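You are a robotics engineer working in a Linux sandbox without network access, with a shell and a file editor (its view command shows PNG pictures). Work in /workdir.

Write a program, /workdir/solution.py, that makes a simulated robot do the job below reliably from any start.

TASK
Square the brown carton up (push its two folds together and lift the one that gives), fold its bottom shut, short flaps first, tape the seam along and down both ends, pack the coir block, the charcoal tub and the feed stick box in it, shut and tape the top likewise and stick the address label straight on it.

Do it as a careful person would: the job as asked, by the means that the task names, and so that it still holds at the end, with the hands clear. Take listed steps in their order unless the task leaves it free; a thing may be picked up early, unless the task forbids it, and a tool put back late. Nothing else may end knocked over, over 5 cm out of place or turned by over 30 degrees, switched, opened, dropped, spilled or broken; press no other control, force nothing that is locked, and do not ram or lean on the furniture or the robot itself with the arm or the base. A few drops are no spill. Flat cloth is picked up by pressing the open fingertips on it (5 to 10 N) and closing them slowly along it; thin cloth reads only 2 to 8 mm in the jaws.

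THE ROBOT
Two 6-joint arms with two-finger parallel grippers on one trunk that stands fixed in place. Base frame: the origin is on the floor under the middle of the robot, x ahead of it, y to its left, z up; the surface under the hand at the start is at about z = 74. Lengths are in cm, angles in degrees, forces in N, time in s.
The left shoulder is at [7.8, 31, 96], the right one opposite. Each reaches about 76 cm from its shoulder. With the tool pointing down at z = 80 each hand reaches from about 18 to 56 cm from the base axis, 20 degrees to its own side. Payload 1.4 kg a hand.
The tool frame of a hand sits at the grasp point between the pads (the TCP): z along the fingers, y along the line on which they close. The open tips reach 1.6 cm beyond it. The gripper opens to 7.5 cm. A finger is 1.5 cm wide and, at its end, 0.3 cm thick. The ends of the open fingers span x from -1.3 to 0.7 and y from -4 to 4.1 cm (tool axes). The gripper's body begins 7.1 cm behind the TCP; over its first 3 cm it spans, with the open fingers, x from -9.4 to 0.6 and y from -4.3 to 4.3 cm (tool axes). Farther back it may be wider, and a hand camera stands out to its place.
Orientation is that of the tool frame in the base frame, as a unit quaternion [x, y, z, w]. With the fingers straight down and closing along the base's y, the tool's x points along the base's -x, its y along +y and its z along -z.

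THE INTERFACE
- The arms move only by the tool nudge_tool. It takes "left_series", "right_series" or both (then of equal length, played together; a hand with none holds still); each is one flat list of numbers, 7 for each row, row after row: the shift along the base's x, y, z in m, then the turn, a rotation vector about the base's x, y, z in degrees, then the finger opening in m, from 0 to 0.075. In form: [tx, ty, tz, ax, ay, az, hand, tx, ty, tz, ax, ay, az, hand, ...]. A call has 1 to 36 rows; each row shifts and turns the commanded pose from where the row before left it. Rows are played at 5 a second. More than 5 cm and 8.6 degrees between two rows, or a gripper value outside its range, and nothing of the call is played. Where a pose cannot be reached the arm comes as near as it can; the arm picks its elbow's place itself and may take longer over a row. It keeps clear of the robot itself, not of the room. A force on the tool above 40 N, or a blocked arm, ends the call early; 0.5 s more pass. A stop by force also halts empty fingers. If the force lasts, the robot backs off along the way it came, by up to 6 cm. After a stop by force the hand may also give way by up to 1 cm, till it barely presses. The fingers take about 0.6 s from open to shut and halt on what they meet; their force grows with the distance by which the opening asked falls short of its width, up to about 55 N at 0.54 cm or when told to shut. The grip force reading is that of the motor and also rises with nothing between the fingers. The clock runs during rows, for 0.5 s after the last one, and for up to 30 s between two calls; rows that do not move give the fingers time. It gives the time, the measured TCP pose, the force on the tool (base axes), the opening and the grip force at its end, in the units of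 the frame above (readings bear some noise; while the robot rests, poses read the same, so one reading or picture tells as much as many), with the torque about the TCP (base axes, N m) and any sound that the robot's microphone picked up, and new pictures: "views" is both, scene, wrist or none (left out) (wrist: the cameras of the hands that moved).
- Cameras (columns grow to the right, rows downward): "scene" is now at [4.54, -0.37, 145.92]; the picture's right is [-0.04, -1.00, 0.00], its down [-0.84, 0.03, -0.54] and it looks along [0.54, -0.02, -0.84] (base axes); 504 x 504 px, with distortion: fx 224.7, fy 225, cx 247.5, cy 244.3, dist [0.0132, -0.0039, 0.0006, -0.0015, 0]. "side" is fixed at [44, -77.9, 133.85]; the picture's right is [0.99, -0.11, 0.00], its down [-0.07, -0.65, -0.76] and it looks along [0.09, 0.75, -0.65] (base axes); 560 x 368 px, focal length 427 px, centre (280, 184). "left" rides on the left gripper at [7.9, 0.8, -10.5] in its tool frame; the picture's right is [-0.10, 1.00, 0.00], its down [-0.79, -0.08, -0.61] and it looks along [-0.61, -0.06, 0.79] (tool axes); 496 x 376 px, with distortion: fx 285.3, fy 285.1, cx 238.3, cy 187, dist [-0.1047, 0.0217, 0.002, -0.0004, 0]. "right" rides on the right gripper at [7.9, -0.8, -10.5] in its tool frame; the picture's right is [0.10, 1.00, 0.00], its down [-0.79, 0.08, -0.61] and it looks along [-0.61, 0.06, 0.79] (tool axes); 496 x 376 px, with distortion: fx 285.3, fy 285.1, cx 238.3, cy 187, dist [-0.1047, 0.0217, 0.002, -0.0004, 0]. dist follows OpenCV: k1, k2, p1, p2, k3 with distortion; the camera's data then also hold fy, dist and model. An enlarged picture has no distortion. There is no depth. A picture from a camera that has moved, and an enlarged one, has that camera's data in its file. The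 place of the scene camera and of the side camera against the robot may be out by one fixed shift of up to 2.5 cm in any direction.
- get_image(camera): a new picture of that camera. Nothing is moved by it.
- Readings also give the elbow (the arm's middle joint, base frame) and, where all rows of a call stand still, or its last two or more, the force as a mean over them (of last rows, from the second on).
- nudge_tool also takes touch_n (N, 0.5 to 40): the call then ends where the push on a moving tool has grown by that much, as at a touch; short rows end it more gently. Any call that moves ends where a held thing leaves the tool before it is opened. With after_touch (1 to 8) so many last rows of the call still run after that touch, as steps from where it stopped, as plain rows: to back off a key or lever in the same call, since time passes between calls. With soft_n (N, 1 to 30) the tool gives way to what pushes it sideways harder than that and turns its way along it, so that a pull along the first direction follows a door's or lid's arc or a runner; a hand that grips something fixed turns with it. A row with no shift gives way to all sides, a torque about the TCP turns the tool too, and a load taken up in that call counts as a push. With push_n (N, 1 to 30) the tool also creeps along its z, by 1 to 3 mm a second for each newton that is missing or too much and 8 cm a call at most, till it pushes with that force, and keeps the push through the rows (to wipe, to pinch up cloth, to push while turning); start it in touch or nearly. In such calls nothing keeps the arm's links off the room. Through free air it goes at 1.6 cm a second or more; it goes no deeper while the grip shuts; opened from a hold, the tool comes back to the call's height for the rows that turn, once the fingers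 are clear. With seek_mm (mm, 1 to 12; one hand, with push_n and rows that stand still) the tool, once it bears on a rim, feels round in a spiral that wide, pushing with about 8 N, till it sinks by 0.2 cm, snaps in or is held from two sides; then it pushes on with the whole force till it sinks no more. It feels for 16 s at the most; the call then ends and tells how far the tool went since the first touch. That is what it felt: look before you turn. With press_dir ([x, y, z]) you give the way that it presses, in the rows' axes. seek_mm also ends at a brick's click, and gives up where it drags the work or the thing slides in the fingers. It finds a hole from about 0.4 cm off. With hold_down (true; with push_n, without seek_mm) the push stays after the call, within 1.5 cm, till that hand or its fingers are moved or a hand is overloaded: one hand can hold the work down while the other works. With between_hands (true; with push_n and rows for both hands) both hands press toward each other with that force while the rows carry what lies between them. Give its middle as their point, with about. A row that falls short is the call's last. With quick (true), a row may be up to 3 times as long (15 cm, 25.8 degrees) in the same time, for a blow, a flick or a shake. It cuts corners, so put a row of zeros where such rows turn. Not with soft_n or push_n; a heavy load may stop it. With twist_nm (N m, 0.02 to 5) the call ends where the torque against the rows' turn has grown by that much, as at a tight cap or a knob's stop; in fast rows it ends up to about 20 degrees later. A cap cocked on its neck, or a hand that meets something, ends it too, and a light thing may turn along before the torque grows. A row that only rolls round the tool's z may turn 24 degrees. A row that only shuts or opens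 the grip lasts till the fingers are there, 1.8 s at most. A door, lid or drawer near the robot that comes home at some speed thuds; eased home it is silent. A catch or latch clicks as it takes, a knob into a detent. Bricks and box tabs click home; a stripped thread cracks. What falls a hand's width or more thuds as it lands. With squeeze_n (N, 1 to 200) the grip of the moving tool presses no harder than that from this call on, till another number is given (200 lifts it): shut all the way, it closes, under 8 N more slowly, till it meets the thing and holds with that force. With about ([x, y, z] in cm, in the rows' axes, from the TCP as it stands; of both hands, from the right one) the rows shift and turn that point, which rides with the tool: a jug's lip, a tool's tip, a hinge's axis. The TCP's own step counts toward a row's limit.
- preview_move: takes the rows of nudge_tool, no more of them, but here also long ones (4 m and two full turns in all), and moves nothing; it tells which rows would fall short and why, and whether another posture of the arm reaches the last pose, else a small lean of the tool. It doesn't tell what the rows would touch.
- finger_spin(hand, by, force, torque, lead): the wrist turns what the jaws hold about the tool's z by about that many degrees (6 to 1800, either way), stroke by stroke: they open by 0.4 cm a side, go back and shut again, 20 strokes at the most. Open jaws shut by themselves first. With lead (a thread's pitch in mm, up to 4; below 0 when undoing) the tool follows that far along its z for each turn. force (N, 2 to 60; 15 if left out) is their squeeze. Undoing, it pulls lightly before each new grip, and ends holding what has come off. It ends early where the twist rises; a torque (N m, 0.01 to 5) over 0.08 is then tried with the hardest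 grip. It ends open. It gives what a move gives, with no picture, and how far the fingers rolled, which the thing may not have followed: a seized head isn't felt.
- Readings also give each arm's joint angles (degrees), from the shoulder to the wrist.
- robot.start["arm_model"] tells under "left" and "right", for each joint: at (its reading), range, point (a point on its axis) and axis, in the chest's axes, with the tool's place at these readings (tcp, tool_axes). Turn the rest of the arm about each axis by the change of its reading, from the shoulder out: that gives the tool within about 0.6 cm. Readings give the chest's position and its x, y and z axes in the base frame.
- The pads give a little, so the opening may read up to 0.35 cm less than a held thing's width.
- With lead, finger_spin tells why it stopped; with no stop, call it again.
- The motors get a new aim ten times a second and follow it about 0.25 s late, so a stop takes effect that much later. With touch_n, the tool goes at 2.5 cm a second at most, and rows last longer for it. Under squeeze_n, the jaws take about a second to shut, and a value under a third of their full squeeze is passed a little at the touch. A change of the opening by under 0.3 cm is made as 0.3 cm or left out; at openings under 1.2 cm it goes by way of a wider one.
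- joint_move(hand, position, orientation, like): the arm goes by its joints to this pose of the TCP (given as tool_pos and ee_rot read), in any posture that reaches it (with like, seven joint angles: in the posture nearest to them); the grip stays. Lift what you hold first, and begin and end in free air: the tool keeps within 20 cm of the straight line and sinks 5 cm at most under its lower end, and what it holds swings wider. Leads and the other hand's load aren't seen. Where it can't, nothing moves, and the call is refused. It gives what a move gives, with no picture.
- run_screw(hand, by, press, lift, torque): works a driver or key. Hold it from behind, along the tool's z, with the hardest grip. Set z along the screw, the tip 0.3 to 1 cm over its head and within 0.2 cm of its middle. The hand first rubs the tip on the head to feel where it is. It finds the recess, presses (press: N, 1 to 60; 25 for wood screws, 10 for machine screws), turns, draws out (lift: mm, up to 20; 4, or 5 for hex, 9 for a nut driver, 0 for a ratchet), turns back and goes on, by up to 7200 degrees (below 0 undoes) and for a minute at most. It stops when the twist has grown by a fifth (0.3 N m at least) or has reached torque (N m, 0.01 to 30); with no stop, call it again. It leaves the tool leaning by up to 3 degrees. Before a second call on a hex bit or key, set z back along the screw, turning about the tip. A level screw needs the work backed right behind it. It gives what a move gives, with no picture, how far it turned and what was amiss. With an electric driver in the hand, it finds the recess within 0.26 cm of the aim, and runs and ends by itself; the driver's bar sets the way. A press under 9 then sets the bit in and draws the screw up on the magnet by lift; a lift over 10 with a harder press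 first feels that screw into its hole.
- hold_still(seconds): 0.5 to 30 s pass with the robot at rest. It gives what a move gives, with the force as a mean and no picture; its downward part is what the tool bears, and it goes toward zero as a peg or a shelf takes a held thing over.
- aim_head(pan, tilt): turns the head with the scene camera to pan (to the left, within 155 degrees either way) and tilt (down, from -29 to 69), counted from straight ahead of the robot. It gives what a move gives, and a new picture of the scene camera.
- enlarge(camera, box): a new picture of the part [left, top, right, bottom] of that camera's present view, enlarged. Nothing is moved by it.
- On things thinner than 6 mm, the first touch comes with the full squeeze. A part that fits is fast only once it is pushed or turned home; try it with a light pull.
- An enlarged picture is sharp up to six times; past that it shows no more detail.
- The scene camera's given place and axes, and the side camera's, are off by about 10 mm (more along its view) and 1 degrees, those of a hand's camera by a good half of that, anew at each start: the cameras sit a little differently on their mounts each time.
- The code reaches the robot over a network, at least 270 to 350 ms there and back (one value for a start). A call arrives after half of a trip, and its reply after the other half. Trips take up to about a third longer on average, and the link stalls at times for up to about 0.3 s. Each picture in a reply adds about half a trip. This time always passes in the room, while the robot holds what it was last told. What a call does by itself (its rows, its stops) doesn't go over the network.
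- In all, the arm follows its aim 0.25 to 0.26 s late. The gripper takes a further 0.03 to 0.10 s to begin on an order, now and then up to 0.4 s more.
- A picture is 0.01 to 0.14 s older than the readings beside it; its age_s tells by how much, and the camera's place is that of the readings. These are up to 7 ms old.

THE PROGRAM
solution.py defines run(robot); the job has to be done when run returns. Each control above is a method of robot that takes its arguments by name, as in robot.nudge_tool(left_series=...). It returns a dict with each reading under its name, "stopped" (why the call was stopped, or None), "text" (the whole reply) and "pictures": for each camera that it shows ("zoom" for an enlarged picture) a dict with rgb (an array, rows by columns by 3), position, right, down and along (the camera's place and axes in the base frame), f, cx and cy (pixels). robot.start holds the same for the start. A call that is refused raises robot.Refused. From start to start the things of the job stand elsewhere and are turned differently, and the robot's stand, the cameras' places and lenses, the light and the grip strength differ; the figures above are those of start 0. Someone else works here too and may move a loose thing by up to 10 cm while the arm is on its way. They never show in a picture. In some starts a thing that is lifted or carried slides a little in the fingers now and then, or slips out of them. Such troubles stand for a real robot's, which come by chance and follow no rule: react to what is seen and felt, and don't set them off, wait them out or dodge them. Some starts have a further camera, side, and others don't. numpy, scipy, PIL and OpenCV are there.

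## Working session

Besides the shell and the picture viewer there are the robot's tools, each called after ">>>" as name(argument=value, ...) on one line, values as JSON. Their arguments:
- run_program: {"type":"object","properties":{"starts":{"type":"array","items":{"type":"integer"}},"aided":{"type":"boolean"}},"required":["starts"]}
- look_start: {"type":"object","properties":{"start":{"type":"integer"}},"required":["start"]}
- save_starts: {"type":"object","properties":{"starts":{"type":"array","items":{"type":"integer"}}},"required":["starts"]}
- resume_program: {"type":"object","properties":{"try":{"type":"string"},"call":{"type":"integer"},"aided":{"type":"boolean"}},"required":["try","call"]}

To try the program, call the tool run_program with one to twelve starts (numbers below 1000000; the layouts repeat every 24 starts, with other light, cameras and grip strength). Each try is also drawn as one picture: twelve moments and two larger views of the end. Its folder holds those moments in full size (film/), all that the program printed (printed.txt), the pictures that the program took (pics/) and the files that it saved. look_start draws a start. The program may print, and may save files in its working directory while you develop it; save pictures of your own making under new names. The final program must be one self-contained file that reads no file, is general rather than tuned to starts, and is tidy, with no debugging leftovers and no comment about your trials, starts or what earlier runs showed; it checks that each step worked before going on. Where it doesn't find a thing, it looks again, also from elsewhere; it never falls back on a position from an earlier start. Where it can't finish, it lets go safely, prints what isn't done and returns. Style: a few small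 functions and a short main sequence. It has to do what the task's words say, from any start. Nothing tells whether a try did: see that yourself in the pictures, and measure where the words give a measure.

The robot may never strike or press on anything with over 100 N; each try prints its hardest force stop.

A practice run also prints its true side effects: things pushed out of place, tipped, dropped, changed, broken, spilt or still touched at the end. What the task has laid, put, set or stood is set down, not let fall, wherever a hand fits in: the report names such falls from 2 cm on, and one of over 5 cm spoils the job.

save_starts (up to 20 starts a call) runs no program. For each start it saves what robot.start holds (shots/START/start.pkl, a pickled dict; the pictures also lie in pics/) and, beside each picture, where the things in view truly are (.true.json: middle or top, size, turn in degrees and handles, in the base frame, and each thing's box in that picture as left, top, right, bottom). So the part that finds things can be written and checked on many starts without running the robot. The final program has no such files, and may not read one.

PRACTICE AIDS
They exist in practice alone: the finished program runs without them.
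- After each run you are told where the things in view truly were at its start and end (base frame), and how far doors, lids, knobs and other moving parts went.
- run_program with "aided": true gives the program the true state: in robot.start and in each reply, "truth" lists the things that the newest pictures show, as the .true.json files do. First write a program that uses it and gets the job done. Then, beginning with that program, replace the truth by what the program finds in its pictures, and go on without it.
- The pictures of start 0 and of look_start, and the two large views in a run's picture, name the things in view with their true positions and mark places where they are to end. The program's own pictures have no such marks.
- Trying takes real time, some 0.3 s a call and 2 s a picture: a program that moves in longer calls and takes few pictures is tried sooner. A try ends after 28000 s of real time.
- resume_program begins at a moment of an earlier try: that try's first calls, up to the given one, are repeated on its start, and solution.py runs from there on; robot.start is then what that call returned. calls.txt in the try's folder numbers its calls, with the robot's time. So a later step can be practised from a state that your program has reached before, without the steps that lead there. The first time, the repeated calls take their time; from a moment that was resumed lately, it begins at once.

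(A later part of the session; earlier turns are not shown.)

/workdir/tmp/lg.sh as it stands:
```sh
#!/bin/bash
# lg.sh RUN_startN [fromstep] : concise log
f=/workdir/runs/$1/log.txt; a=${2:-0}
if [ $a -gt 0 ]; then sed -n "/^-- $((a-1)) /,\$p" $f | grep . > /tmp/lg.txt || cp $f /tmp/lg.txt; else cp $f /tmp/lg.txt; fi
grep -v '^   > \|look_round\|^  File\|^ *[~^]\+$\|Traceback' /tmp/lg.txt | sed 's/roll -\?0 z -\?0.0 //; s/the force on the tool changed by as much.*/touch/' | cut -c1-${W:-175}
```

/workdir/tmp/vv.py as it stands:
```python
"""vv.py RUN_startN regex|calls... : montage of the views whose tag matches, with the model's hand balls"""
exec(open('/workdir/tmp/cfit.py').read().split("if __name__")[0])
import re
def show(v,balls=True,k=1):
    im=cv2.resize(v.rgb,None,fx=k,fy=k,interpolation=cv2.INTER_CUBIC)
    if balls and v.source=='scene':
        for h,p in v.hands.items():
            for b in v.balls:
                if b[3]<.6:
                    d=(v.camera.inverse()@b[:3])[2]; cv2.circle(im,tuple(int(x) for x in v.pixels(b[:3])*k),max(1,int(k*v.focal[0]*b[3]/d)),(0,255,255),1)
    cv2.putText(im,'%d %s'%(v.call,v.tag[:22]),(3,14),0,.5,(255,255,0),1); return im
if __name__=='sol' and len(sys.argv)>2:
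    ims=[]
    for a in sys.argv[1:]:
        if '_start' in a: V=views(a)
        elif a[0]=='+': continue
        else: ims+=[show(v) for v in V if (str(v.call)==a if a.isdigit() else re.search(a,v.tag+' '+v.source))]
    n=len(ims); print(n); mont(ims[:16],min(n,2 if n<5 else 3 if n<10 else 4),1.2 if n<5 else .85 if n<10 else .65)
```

```bash
cd /workdir && cat src/g_look.py && cat src/l_pack.py
```

```text
# ---------------------------------------------------------------- looking round

def around_point(point, radius):
    return point + CUBE * (radius, radius, 3)


def views_of(job, middle, radius):
    """Pictures of a part of the table: from the head, again with the arms parked, then from the hands."""
    yield job.rig.zoom(around_point(middle, radius))
    job.park()
    yield job.rig.zoom(around_point(middle, radius + 10))
    for hand in SIDE:
        for pose in looking_poses(job.space, hand, middle, 2):
            job.space.travel(hand, pose, rest=1)
            yield job.rig.look(hand)
        job.park(hand)


def spot(job, view, kind, middle, radius, least=0.35):
    """The pose of a thing that a picture shows on the table within the radius, or None."""
    allowed = lambda at: norm((at - middle)[:2]) < radius and job.edge - 2 < at[0] < job.edge + 46
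    return Sight(view, job.hidden(view, middle, kind is not FLAT)).find(kind.shape, kind.yaws, allowed, kind.z, least)


def search(job, kind, middle, radius, what):
    for view in views_of(job, middle, radius):
        pose = spot(job, view, kind, middle, radius)
        if pose:
            return pose
    raise Failed("the %s is not to be seen" % what)


def locate(job, name, middle=None, radius=14):
    """Looks for a thing round where it was; else farther off, and then more closely where it is found."""
    kind, middle = KINDS[name], job.places[name].pos if middle is None else middle
    pose = radius <= 20 and spot(job, job.rig.zoom(around_point(middle, radius)), kind, middle, radius)
    if not pose:
        pose = search(job, kind, search(job, kind, middle, 30, name).pos, 18 if name == GUN else 12, name)
    job.put(name, pose)


def rim_strength(view, seen, rim, blur):
    """A function that tells how well the rim of a thing in some pose lies on the picture's edges, from 0 to 1."""
    tint = cv2.split(cv2.GaussianBlur(tints(view.rgb), (0, 0), blur))

    def strength(pose):
        at, normal = rim.in_view(view, pose)
        shown = view.shows(at, 2 * blur) & (sample(seen, at, 0) > 0)
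        across = at[shown, None] + blur * normal[shown, None] * vec(-1.5, 0, 1.5)[:, None]
        steps = np.linalg.norm([np.diff(sample(channel, across)) for channel in tint], axis=0).sum(1) ** 2
        return (steps / (steps + 0.02)).sum() / (0.7 * len(steps) + 0.3 * len(at))
    return strength


def steepness(view):
    """How far a camera looks down, in degrees; a flat view tells badly how far off a thing is."""
    return np.degrees(np.arcsin(-view.camera.axes[2, 2]))


def look_again(job, view, kind, before):
    """The pose in which a new picture shows a thing, or None if it has been moved."""
    seen = np.uint8(~job.hidden(view, before.pos, kind is not FLAT))
    per_cm, pose = view.focal[0] / norm(view.camera.pos - before.pos), before
    turn = 40 * (len(kind.yaws) > 1) / np.ptp(kind.rim.points, axis=0).max()
    for step, reach in ((0.4, 14), (0.2, 3), (0.08, 2)):
        strength = rim_strength(view, seen, kind.rim, max(1, 0.4 * step * per_cm))
        moves = step * np.array(list(product(range(-reach, reach + 1), range(-reach, reach + 1), {-2 * turn, 0, 2 * turn})))
        pose = max((pose @ level(*move, 0) for move in moves), key=lambda pose: strength(pose) - norm(pose.pos - before.pos) / 80)
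    found, ahead = strength(pose) > 0.3, heading(bearing(view.camera.axes[:, 2]))
    if steepness(view) < 44:
        pose -= 0.7 * ahead * ((pose.pos - before.pos) @ ahead)
    return pose if found and pose.gap(before)[0] < 2.3 else None


def confirm(job, view, name):
    """Checks in a new picture that a thing still lies there, and gives the small shift that it shows."""
    before = job.places[name]
    pose = look_again(job, view, KINDS[name], before)
    if pose is None:
        raise Failed("the %s was not under the hand" % name)
    job.put(name, pose)
    return pose @ before.inverse()


def pick_up(job, hand, name, pose, grip, balls, thickness, opening, squeeze):
    """Comes down on a thing, making sure on the way that it is still there, and lifts it."""
    rig = job.rig
    job.space.travel(hand, pose @ grip + Z * 7, width=opening, rest=1)
    view = rig.look(hand)
    pose = confirm(job, view, name) @ pose
    if not rig.feel(hand, [pose @ grip + Z * 4.5, pose @ grip], 1.2, 14):
        raise Failed("the hand met something on its way to the " + name)
    if steepness(view) > 34:
        confirm(job, rig.look(hand), name)
    if abs(rig.set_grip(hand, SHUT, squeeze_n=squeeze) - thickness) > 0.6:
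        raise Failed("the hand missed the " + name)
    job.hold(hand, name, grip, balls)
    rig.move({hand: rig.aim(hand) + Z * 5}, speed=1.5, rest=1)
    if abs(rig.width(hand) - thickness) > 0.6:
        raise Failed("the %s slipped" % name)


def table_edge(sight, flat):
    """Where the table begins, as far as the robot's stand lets it be seen."""
    xs = np.arange(19.5, flat.pos[0], 0.25)
    pixels = sight.view.pixels([[(x, y, TABLE) for y in range(-55, 10)] for x in xs])
    table = (sample(sight.evidence["plain"], pixels) > 0).mean(1) > 0.2
    return xs[np.argmax(np.convolve(table, np.ones(8), "valid"))]


def poster_box(sight, edge):
    """The poster as a wall, from the step in brightness at its foot."""
    bright, line = tints(sight.view.rgb)[..., 2], np.outer(np.linspace(-19, 19, 40), Y)

    def step(pose):
        before, behind = (sight.view.pixels(pose @ (line + X * depth)) for depth in (-0.7, 0.9))
        plain = np.minimum(*(sample(sight.evidence["plain"], pixels) for pixels in (before, behind))) > 0
        return ((sample(bright, behind) - sample(bright, before)).clip(-0.15, 0.15) * plain).mean()
    foot = max((level(*place) for place in product(np.arange(edge + 36, edge + 58, 0.7), (-25, -15, -5), range(-30, 31, 2))),
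               key=step)
    return foot @ Pose(axes=rot(Y, 15)) @ Pose((10, 0, 12)), vec(10, 30, 18)


def look_round(job):
    """Finds the flat carton, the table's edge, the poster and all the things."""
    flat = search(job, FLAT, vec(42, -22, TABLE), 28, "carton")
    job.seen = Carton(flat)
    job.expect(job.seen)
    view = job.rig.zoom(around_point(vec(52, -18, TABLE), 42))
    sight = Sight(view, job.hidden(view, flat.pos, False))
    job.edge = table_edge(sight, flat)
    job.space.things["poster"] = [poster_box(sight, job.edge)]
    for name in KINDS:
        middle = vec(job.edge + 20, flat.pos[1] + (-35 if name == GUN else 24), TABLE)
        pose = spot(job, view, KINDS[name], middle, 30)
        locate(job, name, *((pose.pos, 14) if pose else (middle, 30)))


def calibrate(job):
    """Both hands and the head look at the flat carton, which tells how far their readings are off."""
    rig, space = job.rig, job.space
    survey = Survey(rig, job.carton.pose)
    look_from_head = lambda: rig.zoom(survey.carton @ (FLAT_MIDDLE + CUBE * (16, 23, 1)))
    survey.add(look_from_head(), 45)
    for hand in ("right", "left"):
        views = []
        for pose in looking_poses(space, hand, survey.carton @ FLAT_MIDDLE, 7):
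            space.travel(hand, pose, rest=2)
            views.append(rig.look(hand))
            find_mount(rig.arms[hand], views)
            survey.add(rig.locate(views[-1]), 66 if len(views) < 3 else 36)
        job.park(hand)
    flat, count = fit_flat(look_from_head(), survey.carton)
    if count < 70 or flat.gap(survey.carton)[0] > 0.3 or len(survey.matches) < 10:
        raise Failed("the carton did not lie still, or was hard to see")


def get_to_know(job):
    job.rig.move(PARK, speed=4)
    job.rig.face_table()
    look_round(job)
    calibrate(job)
    look_round(job)
    job.homes = dict(job.places)


# ---------------------------------------------------------------- packing

# The hand only just fits into the carton, and the short flaps need room to be overbent.
# Per thing: the grasp's offset and tilt; where along the carton it goes in and ends; its place across.
PACKING = {COIR: (2.5, 15, 0, 0, 0.6), FEED: (-2.8, 20, 5.5, 6.6, -1.7), TUB: (0, 11, 2.6, 0.9, -1.6)}
FLOOR, RIM = 0.75, 17.8


def good_grip(name, along, tilt, lean=0):
    """The tool pose on one of the goods, its camera towards the thing's x and raised by the tilt."""
    return Pose((along, 0, SIZES[name][2] - 0.3), rot(X, lean) @ tool_axes(vec(sin(tilt), 0, -cos(tilt)), X))


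def good_balls(name):
    radius = SIZES[name].min() / 2
    return np.array([(*(SIZES[name] / 2 - radius) * (x, y, z) + Z * SIZES[name][2] / 2, radius + 0.3)
                     for x in (-1, 0, 1) for y in (-1, 1) for z in (-1, 1)])


def like_poses(name, pose):
    return [pose @ Pose(axes=rot(Z, yaw)) for yaw in range(0, 360, 15 if name == TUB else 180)]


def opening(name):
    return SIZES[name][1] + 2


def grasp_rooms(job, hand, name, pose):
    boxes = job.space.boxes([name])
    yield job.space.room(hand, pose, boxes, opening(name), touch=(pose.pos - Z * 2, 3.2))
    yield job.space.room(hand, pose + Z * 6, boxes, opening(name))


def take_good(job, hand, name, pose, grip):
    job.park(other_hand(hand))
    pick_up(job, hand, name, pose, grip, good_balls(name), SIZES[name][1], opening(name), 16)


def let_go(job, hand, width):
    job.rig.set_grip(hand, width, squeeze_n=200)
    job.release(hand)


def set_down(job, hand, place):
    name, grip = job.held[hand]
    job.space.travel(hand, place @ grip + Z * 6, speed=3)
    job.rig.move({hand: place @ grip + Z * (0.1 + 2 * abs(grip.axes[2, 1]))}, speed=0.8, rest=1)
    let_go(job, hand, opening(name))
    job.put(name, place)
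    job.rig.move({hand: place @ grip + Z * 6}, speed=1.5)
    job.park(hand)
    locate(job, name)


def table_room(job, name, place, lift=0):
    """The room round one of the goods at a place, up to the other things and to where the table is known to be."""
    leftmost = max((home @ box @ (CUBE * half))[:, 1].max() for thing, home in job.homes.items()
                   for box, half in KINDS[thing].boxes)
    balls = carried(place + Z * lift, good_balls(name))
    return min(job.space.boxes([name, "table"]).gaps(balls).min() - 0.5,
               (balls[:, 0] - balls[:, 3]).min() - job.edge, leftmost - balls[:, 1].max())


def put_aside(job, hand):
    """Sets the thing in this hand down where it was taken, or as near to there as there is room."""
    name, grip = job.held[hand]
    places = [job.places[name] @ level(0, 0, yaw, 0) + vec(x, y, 0)
              for x, y, yaw in product(range(-8, 9, 2), range(-4, 13, 2), (0, -20, 20))]
    rooms = lambda place: chain([table_room(job, name, place) + 1], grasp_rooms(job, hand, name, place @ grip))
    set_down(job, hand, job.space.best(places, rooms, "set the %s down" % name,
                                       lambda place: place.gap(job.places[name]) @ vec(0.1, 0.01), 0.8, -0.3))


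def near_places(job, name):
    """Free places on the table where the right hand could take one of the goods as packing needs."""
    grip, rated = good_grip(name, *PACKING[name][:2]), []
    for x, y, yaw in product(np.arange(job.edge + 4, 54, 2), range(12, -16, -2), range(0, 360, 20)):
        place = level(x, y, yaw)
        if job.rig.arms["right"].joints(place @ grip)[1] > 3 and table_room(job, name, place) > 0.6:
            rated.append((min(2.2, table_room(job, name, place), *grasp_rooms(job, "right", name, place @ grip)), place))
    best = max([1.0] + [room for room, _ in rated])
    return [place for room, place in rated if room > best - 0.4]


def drag_clear(job, name):
    """A fingertip presses on one of the goods and draws it out of a place where the fingers can't get round it."""
    rig, space, start = job.rig, job.space, job.places[name]
    room = lambda shift, lift: table_room(job, name, start + shift, lift)
    shifts = [heading(angle) * length for angle, length in product(range(0, 360, 15), (3, 5, 7))]
    shift = space.best(shifts, lambda shift: (room(shift, 0) + 2, room(shift, 4), 9 * (room(shift / 2, 0) - min(1, room(0, 0))) + 6),
                       "draw the %s clear" % name, lambda shift: norm(shift) / 10, 6)
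    way = lambda axes: [touching(start @ (Z * SIZES[name][2]) + shift * part, axes, Z) for part in (0, 0.5, 1)]
    boxes = space.boxes([name])
    hand, axes = space.best(product(SIDE, tips_first(tool_turns(48, 12))),
                            lambda o: (space.room(o[0], pose, boxes, SHUT) for pose in way(o[1])),
                            "draw the %s clear" % name, lambda o: 3 + 3 * o[1][2, 2])
    job.park(other_hand(hand))
    space.travel(hand, drawn_back(way(axes)[0], 2), width=SHUT)
    lower = rig.touch(hand, axes[:, 2], 3.5).pos - way(axes)[0].pos
    rig.move({hand: [job.press(hand, pose + Z * lower[2], unit(shift) * pull - Z * 6)
                     for pose, pull in zip(way(axes), (0, 3, 3))]}, speed=0.6, rest=1)
    rig.move({hand: [rig.pose(hand), rig.pose(hand) + Z * 3]}, speed=1)
    job.put(name, start + shift)
    job.park(hand)
    locate(job, name)


def bring_near(job, name):
    """Sets one of the goods down where the right hand can take it as packing needs."""
    grasps = [(hand, pose, good_grip(name, 0, tilt, lean), abs(tilt + 10) / 60 + abs(lean) / 25) for hand, pose, tilt, lean
              in product(SIDE, like_poses(name, job.places[name]), range(-55, 11, 8), range(-16, 17, 8))]
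    grasps = [(*o[:3], o[3] - min(1.5, *grasp_rooms(job, o[0], name, o[1] @ o[2]))) for o in grasps
              if all(room > 0.5 for room in grasp_rooms(job, o[0], name, o[1] @ o[2]))]
    if not grasps:
        return drag_clear(job, name)
    free = near_places(job, name)
    places = [end for place in free[::1 + len(free) // 30] for end in like_poses(name, place)[::2 if name == TUB else 1]]
    (hand, pose, grip, _), place = job.space.best(
        product(sorted(grasps, key=lambda o: o[3])[:40], places), lambda o: grasp_rooms(job, o[0][0], name, o[1] @ o[0][2]),
        "bring the %s near" % name, lambda o: o[0][3] + norm(o[1].pos - o[0][1].pos) / 60, 1.5)
    take_good(job, hand, name, pose, grip)
    set_down(job, hand, place)


def lean_inside(across, more=0):
    """Leans the hand so that its wrist motor keeps clear of the far flap."""
    return rot(Y, -3.5 * (across + 2.7) - more)


def way_in(carton, name, side, slant):
    """The thing's poses from above the flaps down to its place; side is the end that the hand's camera faces."""
    _, _, entry, end, across = PACKING[name]
    floor, (_, width, height) = level(*carton.stance()[:3]), SIZES[name]
    stops = [(entry, 0, RIM + 2, slant), (entry, 0, RIM - height, slant / 2), (entry, 0, RIM - height - 5, 0),
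             (entry, across, FLOOR + 4.5, 0), (entry, across, FLOOR + 0.9, 0), (end, across, FLOOR + 0.6, 0),
             (end, across, FLOOR, 0)]
    return [floor @ placed(vec(a, s * side, z + height + abs(lean_inside(a, more)[0, 2]) * width / 2),
                           lean_inside(a, more) @ rot(Z, 90 * side), Z * height) for s, a, z, more in stops]


def push_aside(job, side):
    """The shut fingers, still inside the carton, push the coir block against the far wall."""
    floor = level(*job.carton.stance()[:3])
    axes = rot(Z, 90 * side) @ good_grip(COIR, 0, 7).axes
    at = lambda across, height: floor @ Pose((across, 1.2 * side, FLOOR + height), lean_inside(across) @ axes)
    job.rig.move({"right": at(0, 6.5)}, speed=1.5)
    job.rig.set_grip("right", SHUT)
    job.rig.feel("right", [at(-3.6, 6.5), at(-3.6, 3), at(1.8, 3)], 1, 15)
    job.rig.move({"right": [job.rig.pose("right").towards(at(-3.6, 3), 0.25) + Z / 2, at(0, 6.5)]}, speed=1)


def open_for_packing(job):
    """Sees to it that the carton stands upright in its place, with no flap leaning over its mouth."""
    turn_to(job, 270)
    with suppress(NoWay):
        shift_to(job, job.bay, 4, 7)
    for flap in product(LONG + SHORT, [TOP]):
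        if job.carton.flaps[flap] > 10:
            with suppress(NoWay):
                crease(job, flap, [-job.carton.flaps[flap]])


def pack(job, name, side):
    rig, space, grip = job.rig, job.space, good_grip(name, *PACKING[name][:2])
    rooms = lambda pose: grasp_rooms(job, "right", name, pose @ grip)
    open_for_packing(job)
    locate(job, name)
    for enough in (1, 0.6, 0.3):
        if max(min(rooms(pose)) for pose in like_poses(name, job.places[name])) < enough:
            bring_near(job, name)
    pose = space.best(like_poses(name, job.places[name]), rooms, "take the " + name)
    take_good(job, "right", name, pose, grip)
    width, boxes = SIZES[name][1] + 0.9, space.boxes()
    slant = space.best(range(0, 41, 6), lambda slant: (space.room("right", pose @ grip, boxes, width)
                                                       for pose in way_in(job.carton, name, side, slant)[:2]),
                       "pack the " + name, lambda slant: slant / 40, 1.2, -0.2)
    way = [pose @ grip for pose in way_in(job.carton, name, side, slant)]
    space.travel("right", way[0], speed=3, rest=1)
    confirm_carton(job)
    if not rig.feel("right", way[1:], 1, 15) and rig.pose("right").pos[2] > way[-1].pos[2] + 1.5:
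        raise Failed("the %s did not go down into the carton" % name)
    if abs(rig.width("right") - SIZES[name][1]) > 0.6:
        raise Failed("the %s slipped" % name)
    let_go(job, "right", width)
    rig.move({"right": way[-1] + Z * 2.5}, speed=1.5)
    if name == COIR:
        push_aside(job, side)
    rig.move({"right": way[2::-1]}, speed=1.5)
    see_carton(job)
```

```bash
cd /workdir && tmp/lg.sh 088_start72 10 | head -60; python tmp/vv.py 088_start72 "10 pick_up"; cat src/y_main.py; cat src/c_rig.py
```

```text
-- 9 pack the feed stick box done, call 364, t 1159, real 2213
    locate:1107  charco P(68.4,-1.8,74.0;-24) err [-0.   0.2] -0
    again P(68.4,-1.8,74.0;-24) None
Trouble: the charcoal tub was not under the hand.
    saw C[ 43.5 -22.2  25.1 270. ] ang 87 bb=90 fb=90 lb=90 rb=90 lt=-2 rt=-2 q0.96  err [ 0.1  0.2 -0.1  0. ] ang -0 
    locate:1107  charco P(68.3,-1.8,74.0;-26) err [-0.1  0.2] -0
    again P(68.3,-1.8,74.0;-26) None
Trouble: the charcoal tub was not under the hand.
    saw C[ 43.5 -22.2  25.7 270. ] ang 88 bb=90 fb=90 lb=90 rb=90 lt=-3 rt=-2 q0.96  err [0.1 0.2 0.5 0. ] ang +1 
    locate:1107  charco P(68.5,-1.8,74.0;15) err [0.1 0.2] 0
    again P(68.5,-1.8,74.0;15) None
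Trouble: the charcoal tub was not under the hand.
    saw C[ 43.5 -22.2  25.3 270. ] ang 88 bb=90 fb=90 lb=90 rb=90 lt=-2 q0.96  err [0.1 0.2 0.1 0. ] ang +1 
    locate:1107  charco P(68.3,-1.9,74.0;-19) err [-0.1  0.1] -0
    again P(68.3,-1.9,74.0;-19) None
Trouble: the charcoal tub was not under the hand.
    saw C[ 43.6 -22.2  25.3 270. ] ang 87 bb=90 fb=90 lb=90 rb=90 lt=-3 q0.96  err [0.1 0.2 0.1 0. ] ang -0 
    locate:1107  charco P(68.5,-1.8,74.0;7) err [0.1 0.2] 0
    again P(68.5,-1.8,74.0;7) None
Trouble: the charcoal tub was not under the hand.
    saw C[ 43.5 -22.2  25.4 270. ] ang 88 bb=90 fb=90 lb=90 rb=90 bt=2 lt=-3 q0.97  err [0.1 0.2 0.1 0. ] ang +0 
    locate:1107  charco P(68.3,-1.9,74.0;-19) err [-0.1  0.1] -0
    again P(68.3,-1.9,74.0;-19) None
Trouble: the charcoal tub was not under the hand.
    elif not attempt(job,globals()[step.__name__],*args): raise Failed('gave up')
sol.Failed: gave up
6


# ---------------------------------------------------------------- the job

def back_off(job):
    """After a step has failed: frees the hands, sets down what they hold and looks at the carton again."""
    rig = job.rig
    for hand in SIDE:
        name, grip = job.held.get(hand, (None, None))
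        if name in KINDS and rig.set_grip(hand, SHUT, rest=3) < 1:
            lost = (rig.pose(hand) @ grip.inverse()).towards(job.places[name], 0.5)
            job.put(name, level(*lost.pos[:2], bearing(lost.axes[:, 0])))
            let_go(job, hand, 3)
        elif name is None and rig.width(hand) < 7:
            let_go(job, hand, min(OPEN, rig.width(hand) + 1.5))
        job.space.withdraw(hand)
    if any(name == GUN for name, _ in job.held.values()):
        leave_gun(job, job.places[GUN])
    job.park()
    if job.carton and job.seen.angle < 12 and job.carton.angle < 12:
        see_flat(job)
    elif job.carton:
        see_carton(job)
    for hand in [hand for hand, (name, _) in job.held.items() if name in SIZES]:
        put_aside(job, hand)


def attempt(job, step, *arguments):
    """Does a step, and after each trouble backs off and tries it anew; tells whether it got done."""
    for number in range(6):
        try:
            if number:
                back_off(job)
            step(job, *arguments)
            return True
        except (Failed, job.rig.robot.Refused) as trouble:
            print("Trouble: %s." % trouble)
    return False


STEPS = [("find the things", get_to_know),
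         ("lay the tape gun ready", lay_gun_ready),
         ("square the carton up", square_up),
         ("stand it bottom up", turn_to, 90),
         ("fold the bottom's short flaps", fold_short_flaps, BOTTOM),
         ("fold the bottom's long flaps", fold_long_flaps, BOTTOM),
         ("tape the bottom", tape_seam, BOTTOM),
         ("turn the carton upright", turn_to, 270),
         ("pack the coir block", pack, COIR, 1),
         ("pack the feed stick box", pack, FEED, -1),
         ("pack the charcoal tub", pack, TUB, 1),
         ("fold the top's short flaps", fold_short_flaps, TOP),
         ("fold the top's long flaps", fold_long_flaps, TOP),
         ("tape the top", tape_seam, TOP),
         ("put the tape gun back", put_gun_back),
         ("lay the label on", lay_label),
         ("press the label on", press_label)]


def give_up(job):
    """Sets down whatever is still held, frees the hands and puts the gun back, as far as that can be done."""
    rig = job.rig
    with suppress(Failed, rig.robot.Refused):
        back_off(job)
    for hand in list(job.held):
        with suppress(Failed, rig.robot.Refused):
            rig.feel(hand, [rig.aim(hand) + Z * (TABLE + 2 - rig.aim(hand).pos[2])], 1, 12)
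            let_go(job, hand, OPEN)
            job.space.withdraw(hand)
    if GUN in job.turned:
        attempt(job, put_gun_back)


def run(robot):
    job = Job(robot)
    for number, (_, step, *arguments) in enumerate(STEPS):
        if not attempt(job, step, *arguments):
            give_up(job)
            print("Not done: %s." % "; ".join(what for what, *_ in STEPS[number:]))
            return
    print("The parcel is packed, taped and labelled.")
# ---------------------------------------------------------------- the robot

def hand_camera(hand):
    s = SIDE[hand]
    along, down = vec(-0.61, -0.06 * s, 0.79), vec(-0.79, -0.08 * s, -0.61)
    return Pose((7.9, 0.8 * s, -10.5), tool_axes(along, cross(down, along)))


class Rig:
    """The robot, moved and read in true room coordinates."""

    def __init__(self, robot):
        self.robot, self.state = robot, robot.start
        self.arms = {hand: Arm(hand) for hand in SIDE}
        self.sent = {hand: self.read(hand) for hand in SIDE}
        self.grip = {hand: OPEN for hand in SIDE}
        self.head, self.whole = Pose(), None
        self.greys = {camera: [] for camera in ("scene", *SIDE)}

    def read(self, hand):
        return Pose(self.state[hand + "_tool_pos"], Rotation.from_quat(self.state[hand + "_ee_rot"]).as_matrix())

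    def pose(self, hand):
        return self.arms[hand].true(self.read(hand))

    def aim(self, hand):
        return self.arms[hand].true(self.sent[hand])

    def force(self, hand):
        return np.array(self.state[hand + "_wrist_force"])

    def width(self, hand):
        return self.state[hand + "_gripper_width"]

    def _steps(self, ways, grip, speed):
        """Cuts the hands' ways into rows of equal number, each a pose and an opening."""
        steps = {hand: [] for hand in ways}
        last = {hand: self.aim(hand) for hand in ways}
        for leg in zip(*ways.values()):
            gaps = [last[hand].gap(pose) for hand, pose in zip(ways, leg)]
            count = int(max(max(length / speed, angle / min(7.0, 4 * speed)) for length, angle in gaps) + 0.999) or 1
            for hand, pose in zip(ways, leg):
                opening = self.grip[hand] if grip is None else grip
                steps[hand] += [(last[hand].towards(pose, (k + 1) / count), opening) for k in range(count)]
                last[hand] = pose
        return steps

    def _rows(self, hand, steps):
        poses = [self.sent[hand]] + [self.arms[hand].reading(pose) for pose, _ in steps]
        return np.ravel([(*(new.pos - last.pos) / 100, *rotvec(new.axes @ last.axes.T), opening / 100)
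                         for last, new, (_, opening) in zip(poses, poses[1:], steps)]).tolist()

    def move(self, ways, speed=3.0, grip=None, rest=0, **options):
        """Moves hands along {hand: pose or poses}, speed cm a row; with touch_n, tells whether they went all the way."""
        ways = {hand: [way] if isinstance(way, Pose) else list(way) for hand, way in ways.items()}
        steps = self._steps(ways, grip, speed)
        steps = {hand: rows + rows[-1:] * rest for hand, rows in steps.items()}
        for first in range(0, len(next(iter(steps.values()))), 36):
            stopped = self._play({hand: rows[first:first + 36] for hand, rows in steps.items()}, options)
            if stopped and "touch_n" in options and "left the tool" not in stopped:
                return False
            if stopped:
                raise Failed("a move was " + stopped.split(";")[0])
        return True

    def _play(self, steps, options):
        self.state = self.robot.nudge_tool(**{hand + "_series": self._rows(hand, steps[hand]) for hand in steps}, **options)
        for hand, rows in steps.items():
            self.sent[hand], self.grip[hand] = self.arms[hand].reading(rows[-1][0]), rows[-1][1]
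        for hand in SIDE:
            if self.state["stopped"] or hand + " hand out of reach" in self.state["text"]:
                self.sent[hand] = self.read(hand)
        return self.state["stopped"]

    def in_the_way(self, left, rights):
        """Asks the robot whether the left arm, in this pose, would keep the right hand from these poses."""
        arm = self.arms["left"]
        there = [arm.pose_at(q) for q in np.linspace(arm.joints(self.aim("left"))[0], arm.joints(left)[0], 6)]
        ways = {"left": there + [left] * len(rights), "right": [self.aim("right")] * len(there) + rights}
        reply = self.robot.preview_move(**{hand + "_series": self._rows(hand, [(pose, self.grip[hand]) for pose in way])
                                           for hand, way in ways.items()})
        return "other arm" in reply["text"].partition("right hand")[2]

    def set_grip(self, hand, width, rest=1, **options):
        self._play({hand: [(self.aim(hand), width)] * (1 + rest)}, options)
        return self.width(hand)

    def feel(self, hand, way, speed, force):
        """Follows a way until it is stopped twice at the same place; tells whether it got to the end."""
        way, stops = list(way), []
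        while not self.move({hand: way}, speed=speed, rest=1, touch_n=force):
            here = self.pose(hand)
            if any(here.gap(stop)[0] < 0.2 for stop in stops):
                return False
            stops.append(here)
            while len(way) > 1 and here.gap(way[1])[0] < way[0].gap(way[1])[0]:
                way.pop(0)
        return True

    def touch(self, hand, direction, distance):
        if self.feel(hand, [self.aim(hand) + direction * distance], 0.3, 9):
            raise Failed("the %s hand felt nothing where it should have" % hand)
        return self.pose(hand)

    def wait(self, seconds):
        self.state = self.robot.hold_still(seconds=seconds)

    def _view(self, camera, reply, name):
        view = View(reply["pictures"][name])
        if camera in SIDE:
            reading = self.read(camera)
            view.q, view.nominal = joints_for(camera, reading)[0], reading.inverse() @ view.camera
        else:
            view.nominal = view.camera
        greys = self.greys[camera] = (self.greys[camera] + [grey_tint(view.rgb)])[:8]
        view.source, view.grey = camera, vec(*np.percentile(greys, 25, axis=0)[:2], np.median(greys, 0)[2])
        return self.locate(view)

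    def locate(self, view):
        """Gives a view its camera's true pose."""
        known = view.source in SIDE
        view.camera = self.arms[view.source].camera(view.q, view.nominal) if known else self.head @ view.nominal
        return view

    def look(self, camera):
        return self._view(camera, self.robot.get_image(camera=camera), camera)

    def face_table(self):
        self.whole = self._view("scene", self.robot.aim_head(pan=-15, tilt=58), "scene")

    def zoom(self, points):
        """An enlarged picture of the scene camera round these points."""
        whole = self.locate(self.whole)
        pixels = whole.pixels(points)
        low, high = pixels.min(0), pixels.max(0)
        half = whole.size * min(0.5, max(((high - low) / whole.size).max() / 2, 0.06))
        middle = np.clip((low + high) / 2, half, whole.size - half)
        box = [float(value) for value in (*(middle - half), *(middle + half))]
        return self._view("scene", self.robot.enlarge(camera="scene", box=box), "zoom")
```

View /workdir/tmp/a.png

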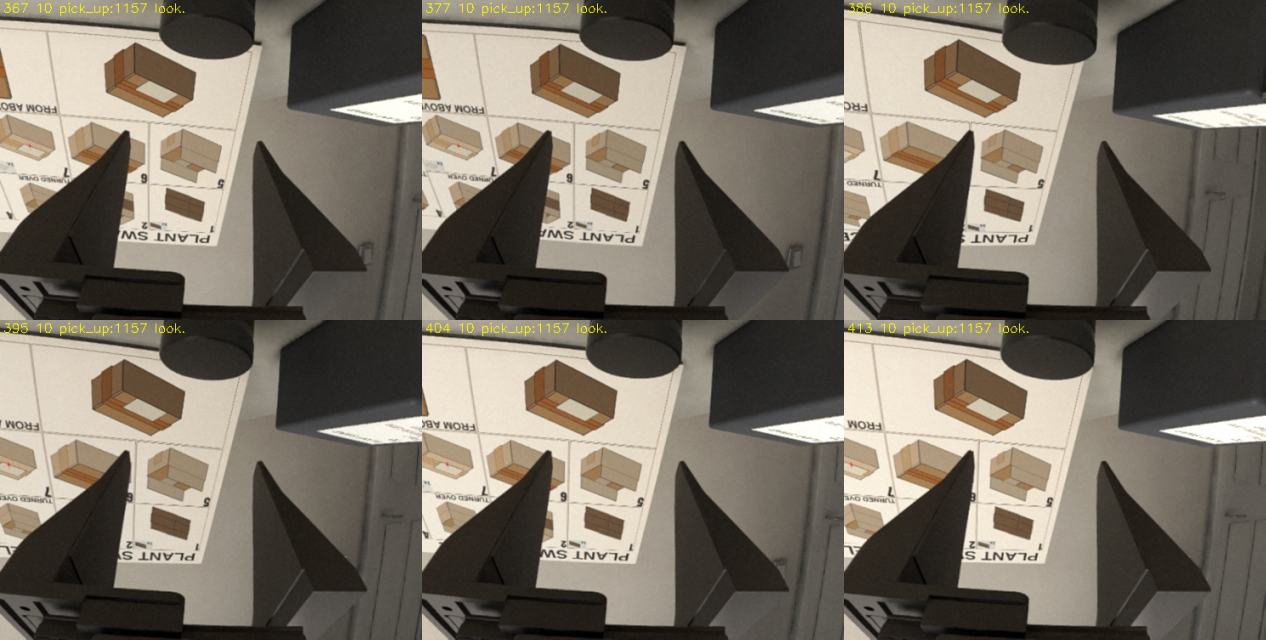

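```bash
cd /workdir && cat tmp/lay.py; cat src/g_a_things.py; cat src/g_job.py; cat src/e_plan.py
```

```text
exec(open('/workdir/tmp/ld.py').read())
import json
def truth(s):
    t={}
    for f in glob.glob(f'/workdir/shots/{s}/pics/*.true.json'):
        d=json.load(open(f)); d=d if isinstance(d,list) else d.get('things',d)
        for x in d: t[x['name']]=x
    return t
def start(s): return pickle.load(open(f'/workdir/shots/{s}/start.pkl','rb'))
def views(run): return pickle.load(open(glob.glob('/workdir/runs/%s/views.pkl'%run)[0],'rb'))
def dset(s): return views('07[01]_start%d'%s)
def tagged(V,tag): return [v for v in V if v.tag==tag]
def mont(ims,cols,scale=1,out='/workdir/tmp/a.png'):
    ims=[cv2.resize(i if i.ndim==3 else cv2.cvtColor(i,cv2.COLOR_GRAY2RGB),None,fx=scale,fy=scale,interpolation=cv2.INTER_AREA) for i in ims]
    h=max(i.shape[0] for i in ims); w=max(i.shape[1] for i in ims); o=np.zeros((h*-(-len(ims)//cols),w*cols,3),np.uint8)
    for k,i in enumerate(ims): o[k//cols*h:k//cols*h+i.shape[0],k%cols*w:k%cols*w+i.shape[1]]=i
    cv2.imwrite(out,o[...,::-1])


# ---------------------------------------------------------------- the other things

COIR, FEED, TUB, GUN, LABEL = "coir block", "feed stick box", "charcoal tub", "tape gun", "address label"
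SIZES = {COIR: vec(10, 5.2, 3.6), FEED: vec(8.5, 4.8, 3), TUB: vec(5.2, 5.2, 5.6)}
ROLL, ROLLER = vec(3.75, 0.95, 2.9), vec(14.2, -5.1, 3)
LABEL_HALF = vec(5.7, 3.8, 0)

# How a thing looks, how it may be turned, the height of its frame, the boxes that it takes up, and its upper edges.
Kind = namedtuple("Kind", "shape yaws z boxes rim")


def rim_of(*parts):
    """The edges round the upper faces of boxes and drums."""
    loops = [cv2.convexHull(np.float32(part[:, :2]))[:, 0] @ np.eye(2, 3) + Z * part[:, 2].max() for part in parts]
    return Edges([(a, b, cross(b - a, Z)) for loop in loops for a, b in zip(loop, np.roll(loop, -1, 0))])


def good_kind(name, shape, yaws=range(0, 180, 30)):
    return Kind(shape, yaws, TABLE, [(Pose(Z * SIZES[name][2] / 2), SIZES[name] / 2)],
                rim_of(np.vstack([points for points, _ in shape])))


GUN_SHAPE = [(drum_points(*ROLL[:2], 5.4, 0.4, 5.4), "rust"), (drum_points(*ROLL[:2], 3.8, 5.4, 5.6), "green"),
             (box_points((-15.3, -2.8, 1.4), (-2.2, -0.6, 4.6)), "green")]
KINDS = {
    COIR: good_kind(COIR, [(box_points((low, -2.6, 0), (high, 2.6, 3.6)), colour)
                           for low, high, colour in ((-5, -2.7, "rust"), (2.7, 5, "rust"), (-2.7, 2.7, "plain"))]),
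    FEED: good_kind(FEED, [(box_points((-4.25, -2.4, 0), (4.25, 2.4, 3)), "yellow")]),
    TUB: good_kind(TUB, [(drum_points(0, 0, 2.6, 0, 5.6), "dark")], [0]),
    GUN: Kind(GUN_SHAPE, range(-30, 121, 30), TABLE,
              [(Pose(ROLL, rot(Z, angle)), vec(5, 2.1, 2.9)) for angle in (0, 45, 90, 135)]
              + [(Pose((-8.75, -1.7, 3)), vec(6.55, 1.1, 1.6)), (Pose((13.5, -4.3, 2.9)), vec(2, 2, 2.9))],
              rim_of(*(points for points, _ in GUN_SHAPE))),
    LABEL: Kind([(box_points((-3.3, -6, -7.5), (8.5, 6, 0)), "dark"), (box_points(-LABEL_HALF, LABEL_HALF), "plain")],
                range(-45, 46, 30), TABLE + 7.5,
                [(Pose((2.6, 0, -3.75)), vec(5.9, 6, 3.75)), (Pose((-4.5, 0, -0.15)), vec(1.2, 3.8, 0.25))],
                rim_of(box_points(-LABEL_HALF, LABEL_HALF)))}
FLAT = Kind([(box_points((-12.7, -26, 0), (12.7, 11, 0.8)), "card")], range(-60, 61, 20), TABLE, [], FLAT_EDGES)


# ---------------------------------------------------------------- the job's state

PARK = {"left": Pose((24, 42, 99), DOWN), "right": Pose((20, -57, 100), rot(Z, -45) @ DOWN)}


def other_hand(hand):
    return "left" if hand == "right" else "right"


def touching(point, axes, normal, width=SHUT):
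    """The pose with these axes whose fingertips just touch the plane through a point."""
    pose = placed(point, axes, TIP)
    balls = carried(pose, hand_balls(width)[:2 * len(FINGER)])
    return pose - normal * ((balls[:, :3] - point) @ normal - balls[:, 3]).min()


def tips_first(turns, normal=Z):
    """Those tool axes with which the fingertips touch a plane first, not the fingers' sloping backs."""
    return [axes for axes in turns if (touching(0 * Z, axes, normal) @ TIP) @ normal < 0.5]


def drawn_back(pose, distance):
    return pose @ Pose(-Z * distance)


class Job:
    """The robot and what it knows of the things."""

    def __init__(self, robot):
        self.rig = Rig(robot)
        self.space = Space(self.rig)
        self.places, self.held, self.turned, self.edge = {}, {}, set(), 19.0
        self.carton, self.seen, self.taped = None, None, set()

    def expect(self, carton):
        self.carton = carton
        self.space.things["carton"] = carton.boxes()

    def put(self, name, pose):
        self.places[name] = pose
        self.space.things[name] = [(pose @ box, half) for box, half in KINDS[name].boxes]

    def hold(self, hand, name, grip, balls):
        """Notes that a hand has taken a thing; grip is the tool's pose in the thing's frame."""
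        self.space.things.pop(name, None)
        self.held[hand] = name, grip
        self.space.loads[hand] = carried(grip.inverse(), balls)

    def release(self, hand):
        self.held.pop(hand, None)
        self.space.loads[hand] = np.zeros((0, 4))

    def around(self, carton, without=(), more=()):
        """The obstacles, with the carton as given."""
        return self.space.boxes(["carton"], carton.boxes(without) + list(more))

    def park(self, *hands):
        for hand in hands or SIDE:
            if self.rig.read(hand).gap(PARK[hand])[0] > 4:
                self.space.travel(hand, self.rig.arms[hand].true(PARK[hand]), slack=0.7)

    def pinch(self, hand):
        if not 0.12 < self.rig.set_grip(hand, SHUT) < 0.6:
            raise Failed("the %s hand did not get hold of the flap" % hand)

    def press(self, hand, pose, force, at=TIP):
        return self.rig.arms[hand].pressing(pose, force, at)

    def hidden(self, view, point, carton=True):
        """Marks where the arms or the carton may stand between the camera and a point."""
        nearer = lambda at: norm(at - view.camera.pos) < norm(point - view.camera.pos) + 1
        balls = np.vstack([self.space.balls(hand, self.rig.pose(hand), load=False) for hand in SIDE])
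        boxes = self.space.things.get("carton", []) if carton else []
        return covered(view, [ball for ball in balls if nearer(ball[:3])], [box for box in boxes if nearer(box[0].pos)])

# ---------------------------------------------------------------- keeping clear of things

FINGER = np.array([(x, y, z, r) for xs, y, z, r in (
    ((0.45, -0.15), 0.1, 1.38, 0.22), ((0.35, -0.9), 0.15, 0.5, 0.33), ((0.3, -0.9, -2.1), 0.25, -0.6, 0.4),
    ((0.15, -1.6, -3.3), 0.45, -2, 0.55), ((-0.1, -2.6, -5), 0.8, -3.5, 0.8),
    ((-0.4, -3, -5.5, -8.2), 1.2, -5.2, 1.15)) for x in xs])
PALM = np.array([(x, y, -7.25, 1.15) for x in (-0.2, -3.1, -6, -8.9) for y in (-2.9, 0, 2.9)]
                + [(-4.4, 0, -10.5, 3.1), (-4.4, 0, -13.5, 3.1), (1, 0, -11, 1.6), (4.5, 0, -11.5, 1.6),
                   (8.2, -1.3, -11.8, 2), (8.2, 1.3, -11.8, 2)])
LINK_RADII = vec(3.3, 3.3, 3.3, 4.1, 4.1, 4.3, 4, 4, 4, 4, 5, 4, 4, 4)
STAND = [(Pose((-3, 0, 70)), vec(17, 45, 19.3)), (Pose((0, 0, 120)), vec(5, 5, 32))]


def carried(pose, balls):
    return np.column_stack([pose @ balls[:, :3], balls[:, 3]])


def hand_balls(width):
    finger = FINGER + (0, width / 2, 0, 0)
    return np.vstack([finger, finger * (1, -1, 1, 1), PALM])


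def link_balls(arm, q):
    shoulder, elbow, joint, centre, _ = arm_links(arm.hand, q + arm.offsets)
    motor = unit(cross(centre - joint, heading(q[0] + 90)))
    points = [centre + 6 * motor, centre + 3.5 * motor, (centre + joint) / 2 + 4.5 * motor, centre, (centre + joint) / 2,
              *np.linspace(joint, elbow, 6), *np.linspace(elbow, shoulder, 6)[1:4]]
    return np.column_stack([arm.base @ points, LINK_RADII])


def ball_gap(these, those):
    apart = np.linalg.norm(these[:, None, :3] - those[None, :, :3], axis=2)
    return (apart - these[:, 3:] - those[:, 3]).min()


class Boxes:
    """Obstacles, each a pose and its half sizes."""

    def __init__(self, boxes):
        self.pos = np.array([pose.pos for pose, _ in boxes])[:, None]
        self.axes = np.array([pose.axes for pose, _ in boxes])
        self.half = np.array([half for _, half in boxes])[:, None]

    def gaps(self, balls):
        out = abs((balls[:, :3] - self.pos) @ self.axes) - self.half
        return (np.linalg.norm(np.maximum(out, 0), axis=2) + np.minimum(out.max(2), 0)).min(0) - balls[:, 3]


def tool_turns(max_tilt=90, step=15, about=-Z):
    """Tool axes that point within max_tilt of a direction, with the camera on every side."""
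    frame = tool_axes(about, X if abs(about[0]) < 0.9 else Z)
    return [frame @ rot(heading(side), tilt) @ rot(Z, roll)
            for tilt in np.arange(0, max_tilt + 1, step)
            for side in np.linspace(0, 360, max(1, round(360 * sin(tilt) / step)), endpoint=False)
            for roll in np.arange(0, 360, 1.5 * step)]


def stopovers(first, last):
    """Joint angles to try on the way from one posture to another: none, then the arm raised, then any nearby."""
    inside = lambda q: np.clip(q, JOINT_LOW + 10, JOINT_HIGH - 10)
    yield first
    for lift in (10, 20, 30, 42):
        for q in (first, last):
            yield inside(q + vec(0, -1, 0, 1, 0, 0) * min(lift, q[1] + 15))
    random = np.random.default_rng(0)
    for attempt in range(500):
        spread = vec(12, 12, 12, 18, 18, 18) * min(0.4 + attempt / 50, 2.5)
        yield inside(first + (last - first) * random.uniform(-0.1, 1.1) + spread * random.normal(size=6) - (0, 12, 0, -8, 0, 0))


class Space:
    """Knows what stands in the room, rates hand poses by the room they leave and finds ways between them."""

    def __init__(self, rig):
        self.rig, self.stand = rig, Boxes(STAND)
        self.things = {"table": [(Pose((90, 0, TABLE - 20)), vec(80, 120, 20))]}
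        self.loads = {hand: np.zeros((0, 4)) for hand in SIDE}

    def boxes(self, without=(), more=()):
        return Boxes([box for name, boxes in self.things.items() if name not in without for box in boxes] + list(more))

    def balls(self, hand, pose=None, width=None, q=None, load=True):
        pose = pose or self.rig.aim(hand)
        width = self.rig.width(hand) if width is None else width
        q = self.rig.arms[hand].joints(pose)[0] if q is None else q
        return np.vstack([carried(pose, np.vstack([hand_balls(width), self.loads[hand][:None if load else 0]])),
                          link_balls(self.rig.arms[hand], q)])

    def other(self, hand):
        return self.balls("left" if hand == "right" else "right")

    def room(self, hand, pose, boxes, width=None, other=None, touch=None):
        """The least of the pose's margins, in cm; touch = (point, radius) marks the part that is meant to touch."""
        q, margin = self.rig.arms[hand].joints(pose)
        if margin < 0:
            return margin / 5
        balls = self.balls(hand, pose, width, q)
        gaps = boxes.gaps(balls)
        if touch is not None:
            gaps += 3 * np.clip(1.5 - np.linalg.norm(balls[:, :3] - touch[0], axis=1) / touch[1], 0, 1)
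        apart = 9 if other is None else ball_gap(balls, other) - 1.5
        return min(margin / 5, gaps.min(), self.stand.gaps(balls[:-2]).min() - 1.5, apart)

    @staticmethod
    def best(options, rooms, what, cost=lambda option: 0, enough=2.0, least=0.2):
        """The option with the most room for its cost; rooms(option) yields its margins one by one."""
        chosen, top = None, -np.inf
        for option in sorted(options, key=cost):
            price, room = cost(option), enough
            if enough - price <= top:
                break
            for margin in rooms(option):
                room = min(room, margin)
                if room < least or room - price <= top:
                    break
            else:
                chosen, top = option, room - price
        if chosen is None:
            raise NoWay("found no way to " + what)
        return chosen

    def way(self, hand, goal, width=None):
        """A free way by the joints from where the hand is to the goal."""
        arm, start, boxes, other = self.rig.arms[hand], self.rig.aim(hand), self.boxes(), self.other(hand)
        room = lambda pose: self.room(hand, pose, boxes, width, other)
        ends = [(pose, room(pose)) for pose in (start, goal)]

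        def leg(a, b):
            poses = [arm.pose_at(q) for q in np.linspace(a, b, int(abs(b - a).max() / 4) + 2)[1:]]
            needed = lambda pose: min(1.8, *(at - 0.15 + 0.12 * norm(pose.pos - end.pos) for end, at in ends))
            return poses if all(room(pose) >= needed(pose) for pose in poses[::-1]) else None

        first, last = arm.joints(start)[0], arm.joints(goal)[0]
        trees = [[(first, [])], [(last, [])]]
        for middle in stopovers(first, last):
            links = []
            for tree in trees:
                q, path = min(tree, key=lambda node: norm(node[0] - middle))
                links.append(leg(q, middle))
                if links[-1]:
                    tree.append((middle, path + links[-1]))
            if all(links):
                return trees[0][-1][1] + trees[1][-1][1][-2::-1] + [goal]
        raise Failed("found no free way for the %s hand" % hand)

    def travel(self, hand, goal, width=None, speed=4.5, rest=0, slack=2.0):
        """Takes the hand to within slack of the goal; its opening changes on the way, where there is the most room."""
        before = self.rig.width(hand)
        way = self.way(hand, goal, before if width is None else max(before, width))
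        legs = [(way, width, rest)]
        if width is not None and abs(width - before) > 0.5:
            boxes = self.boxes()
            rooms = [min(4, boxes.gaps(self.balls(hand, pose)).min()) for pose in [self.rig.aim(hand)] + way[:-1]]
            split = int(np.argmax(rooms))
            legs = [(way[:split], None, 0), (way[split:], width, rest)]
        for poses, grip, rows in legs:
            if poses:
                self.rig.move({hand: poses}, speed=speed, grip=grip, rest=rows)
        if self.rig.pose(hand).gap(goal)[0] > slack and norm(self.rig.force(hand)) < 12:
            self.rig.sent[hand] = self.rig.read(hand)
            self.rig.move({hand: goal}, rest=rest)
        if self.rig.pose(hand).gap(goal)[0] > 3:
            raise Failed("the %s hand did not get where it was sent" % hand)

    def withdraw(self, hand):
        """Takes a hand out of a tight place, upwards or back along its fingers, whichever is freer."""
        start, boxes, ways = self.rig.pose(hand), self.boxes(), []
        room = lambda pose: self.room(hand, pose, boxes)
        for direction in (Z, -start.axes[:, 2], unit(Z - start.axes[:, 2])):
            ways.append([start])
            while room(ways[-1][-1]) < 2 and len(ways[-1]) < 14 and self.rig.arms[hand].joints(ways[-1][-1])[1] > 3:
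                ways[-1].append(ways[-1][-1] + direction * 1.5)
        self.rig.move({hand: max(ways, key=lambda way: sum(min(0.3, room(pose)) - 0.4 for pose in way) + room(way[-1]))}, speed=1.5)
```

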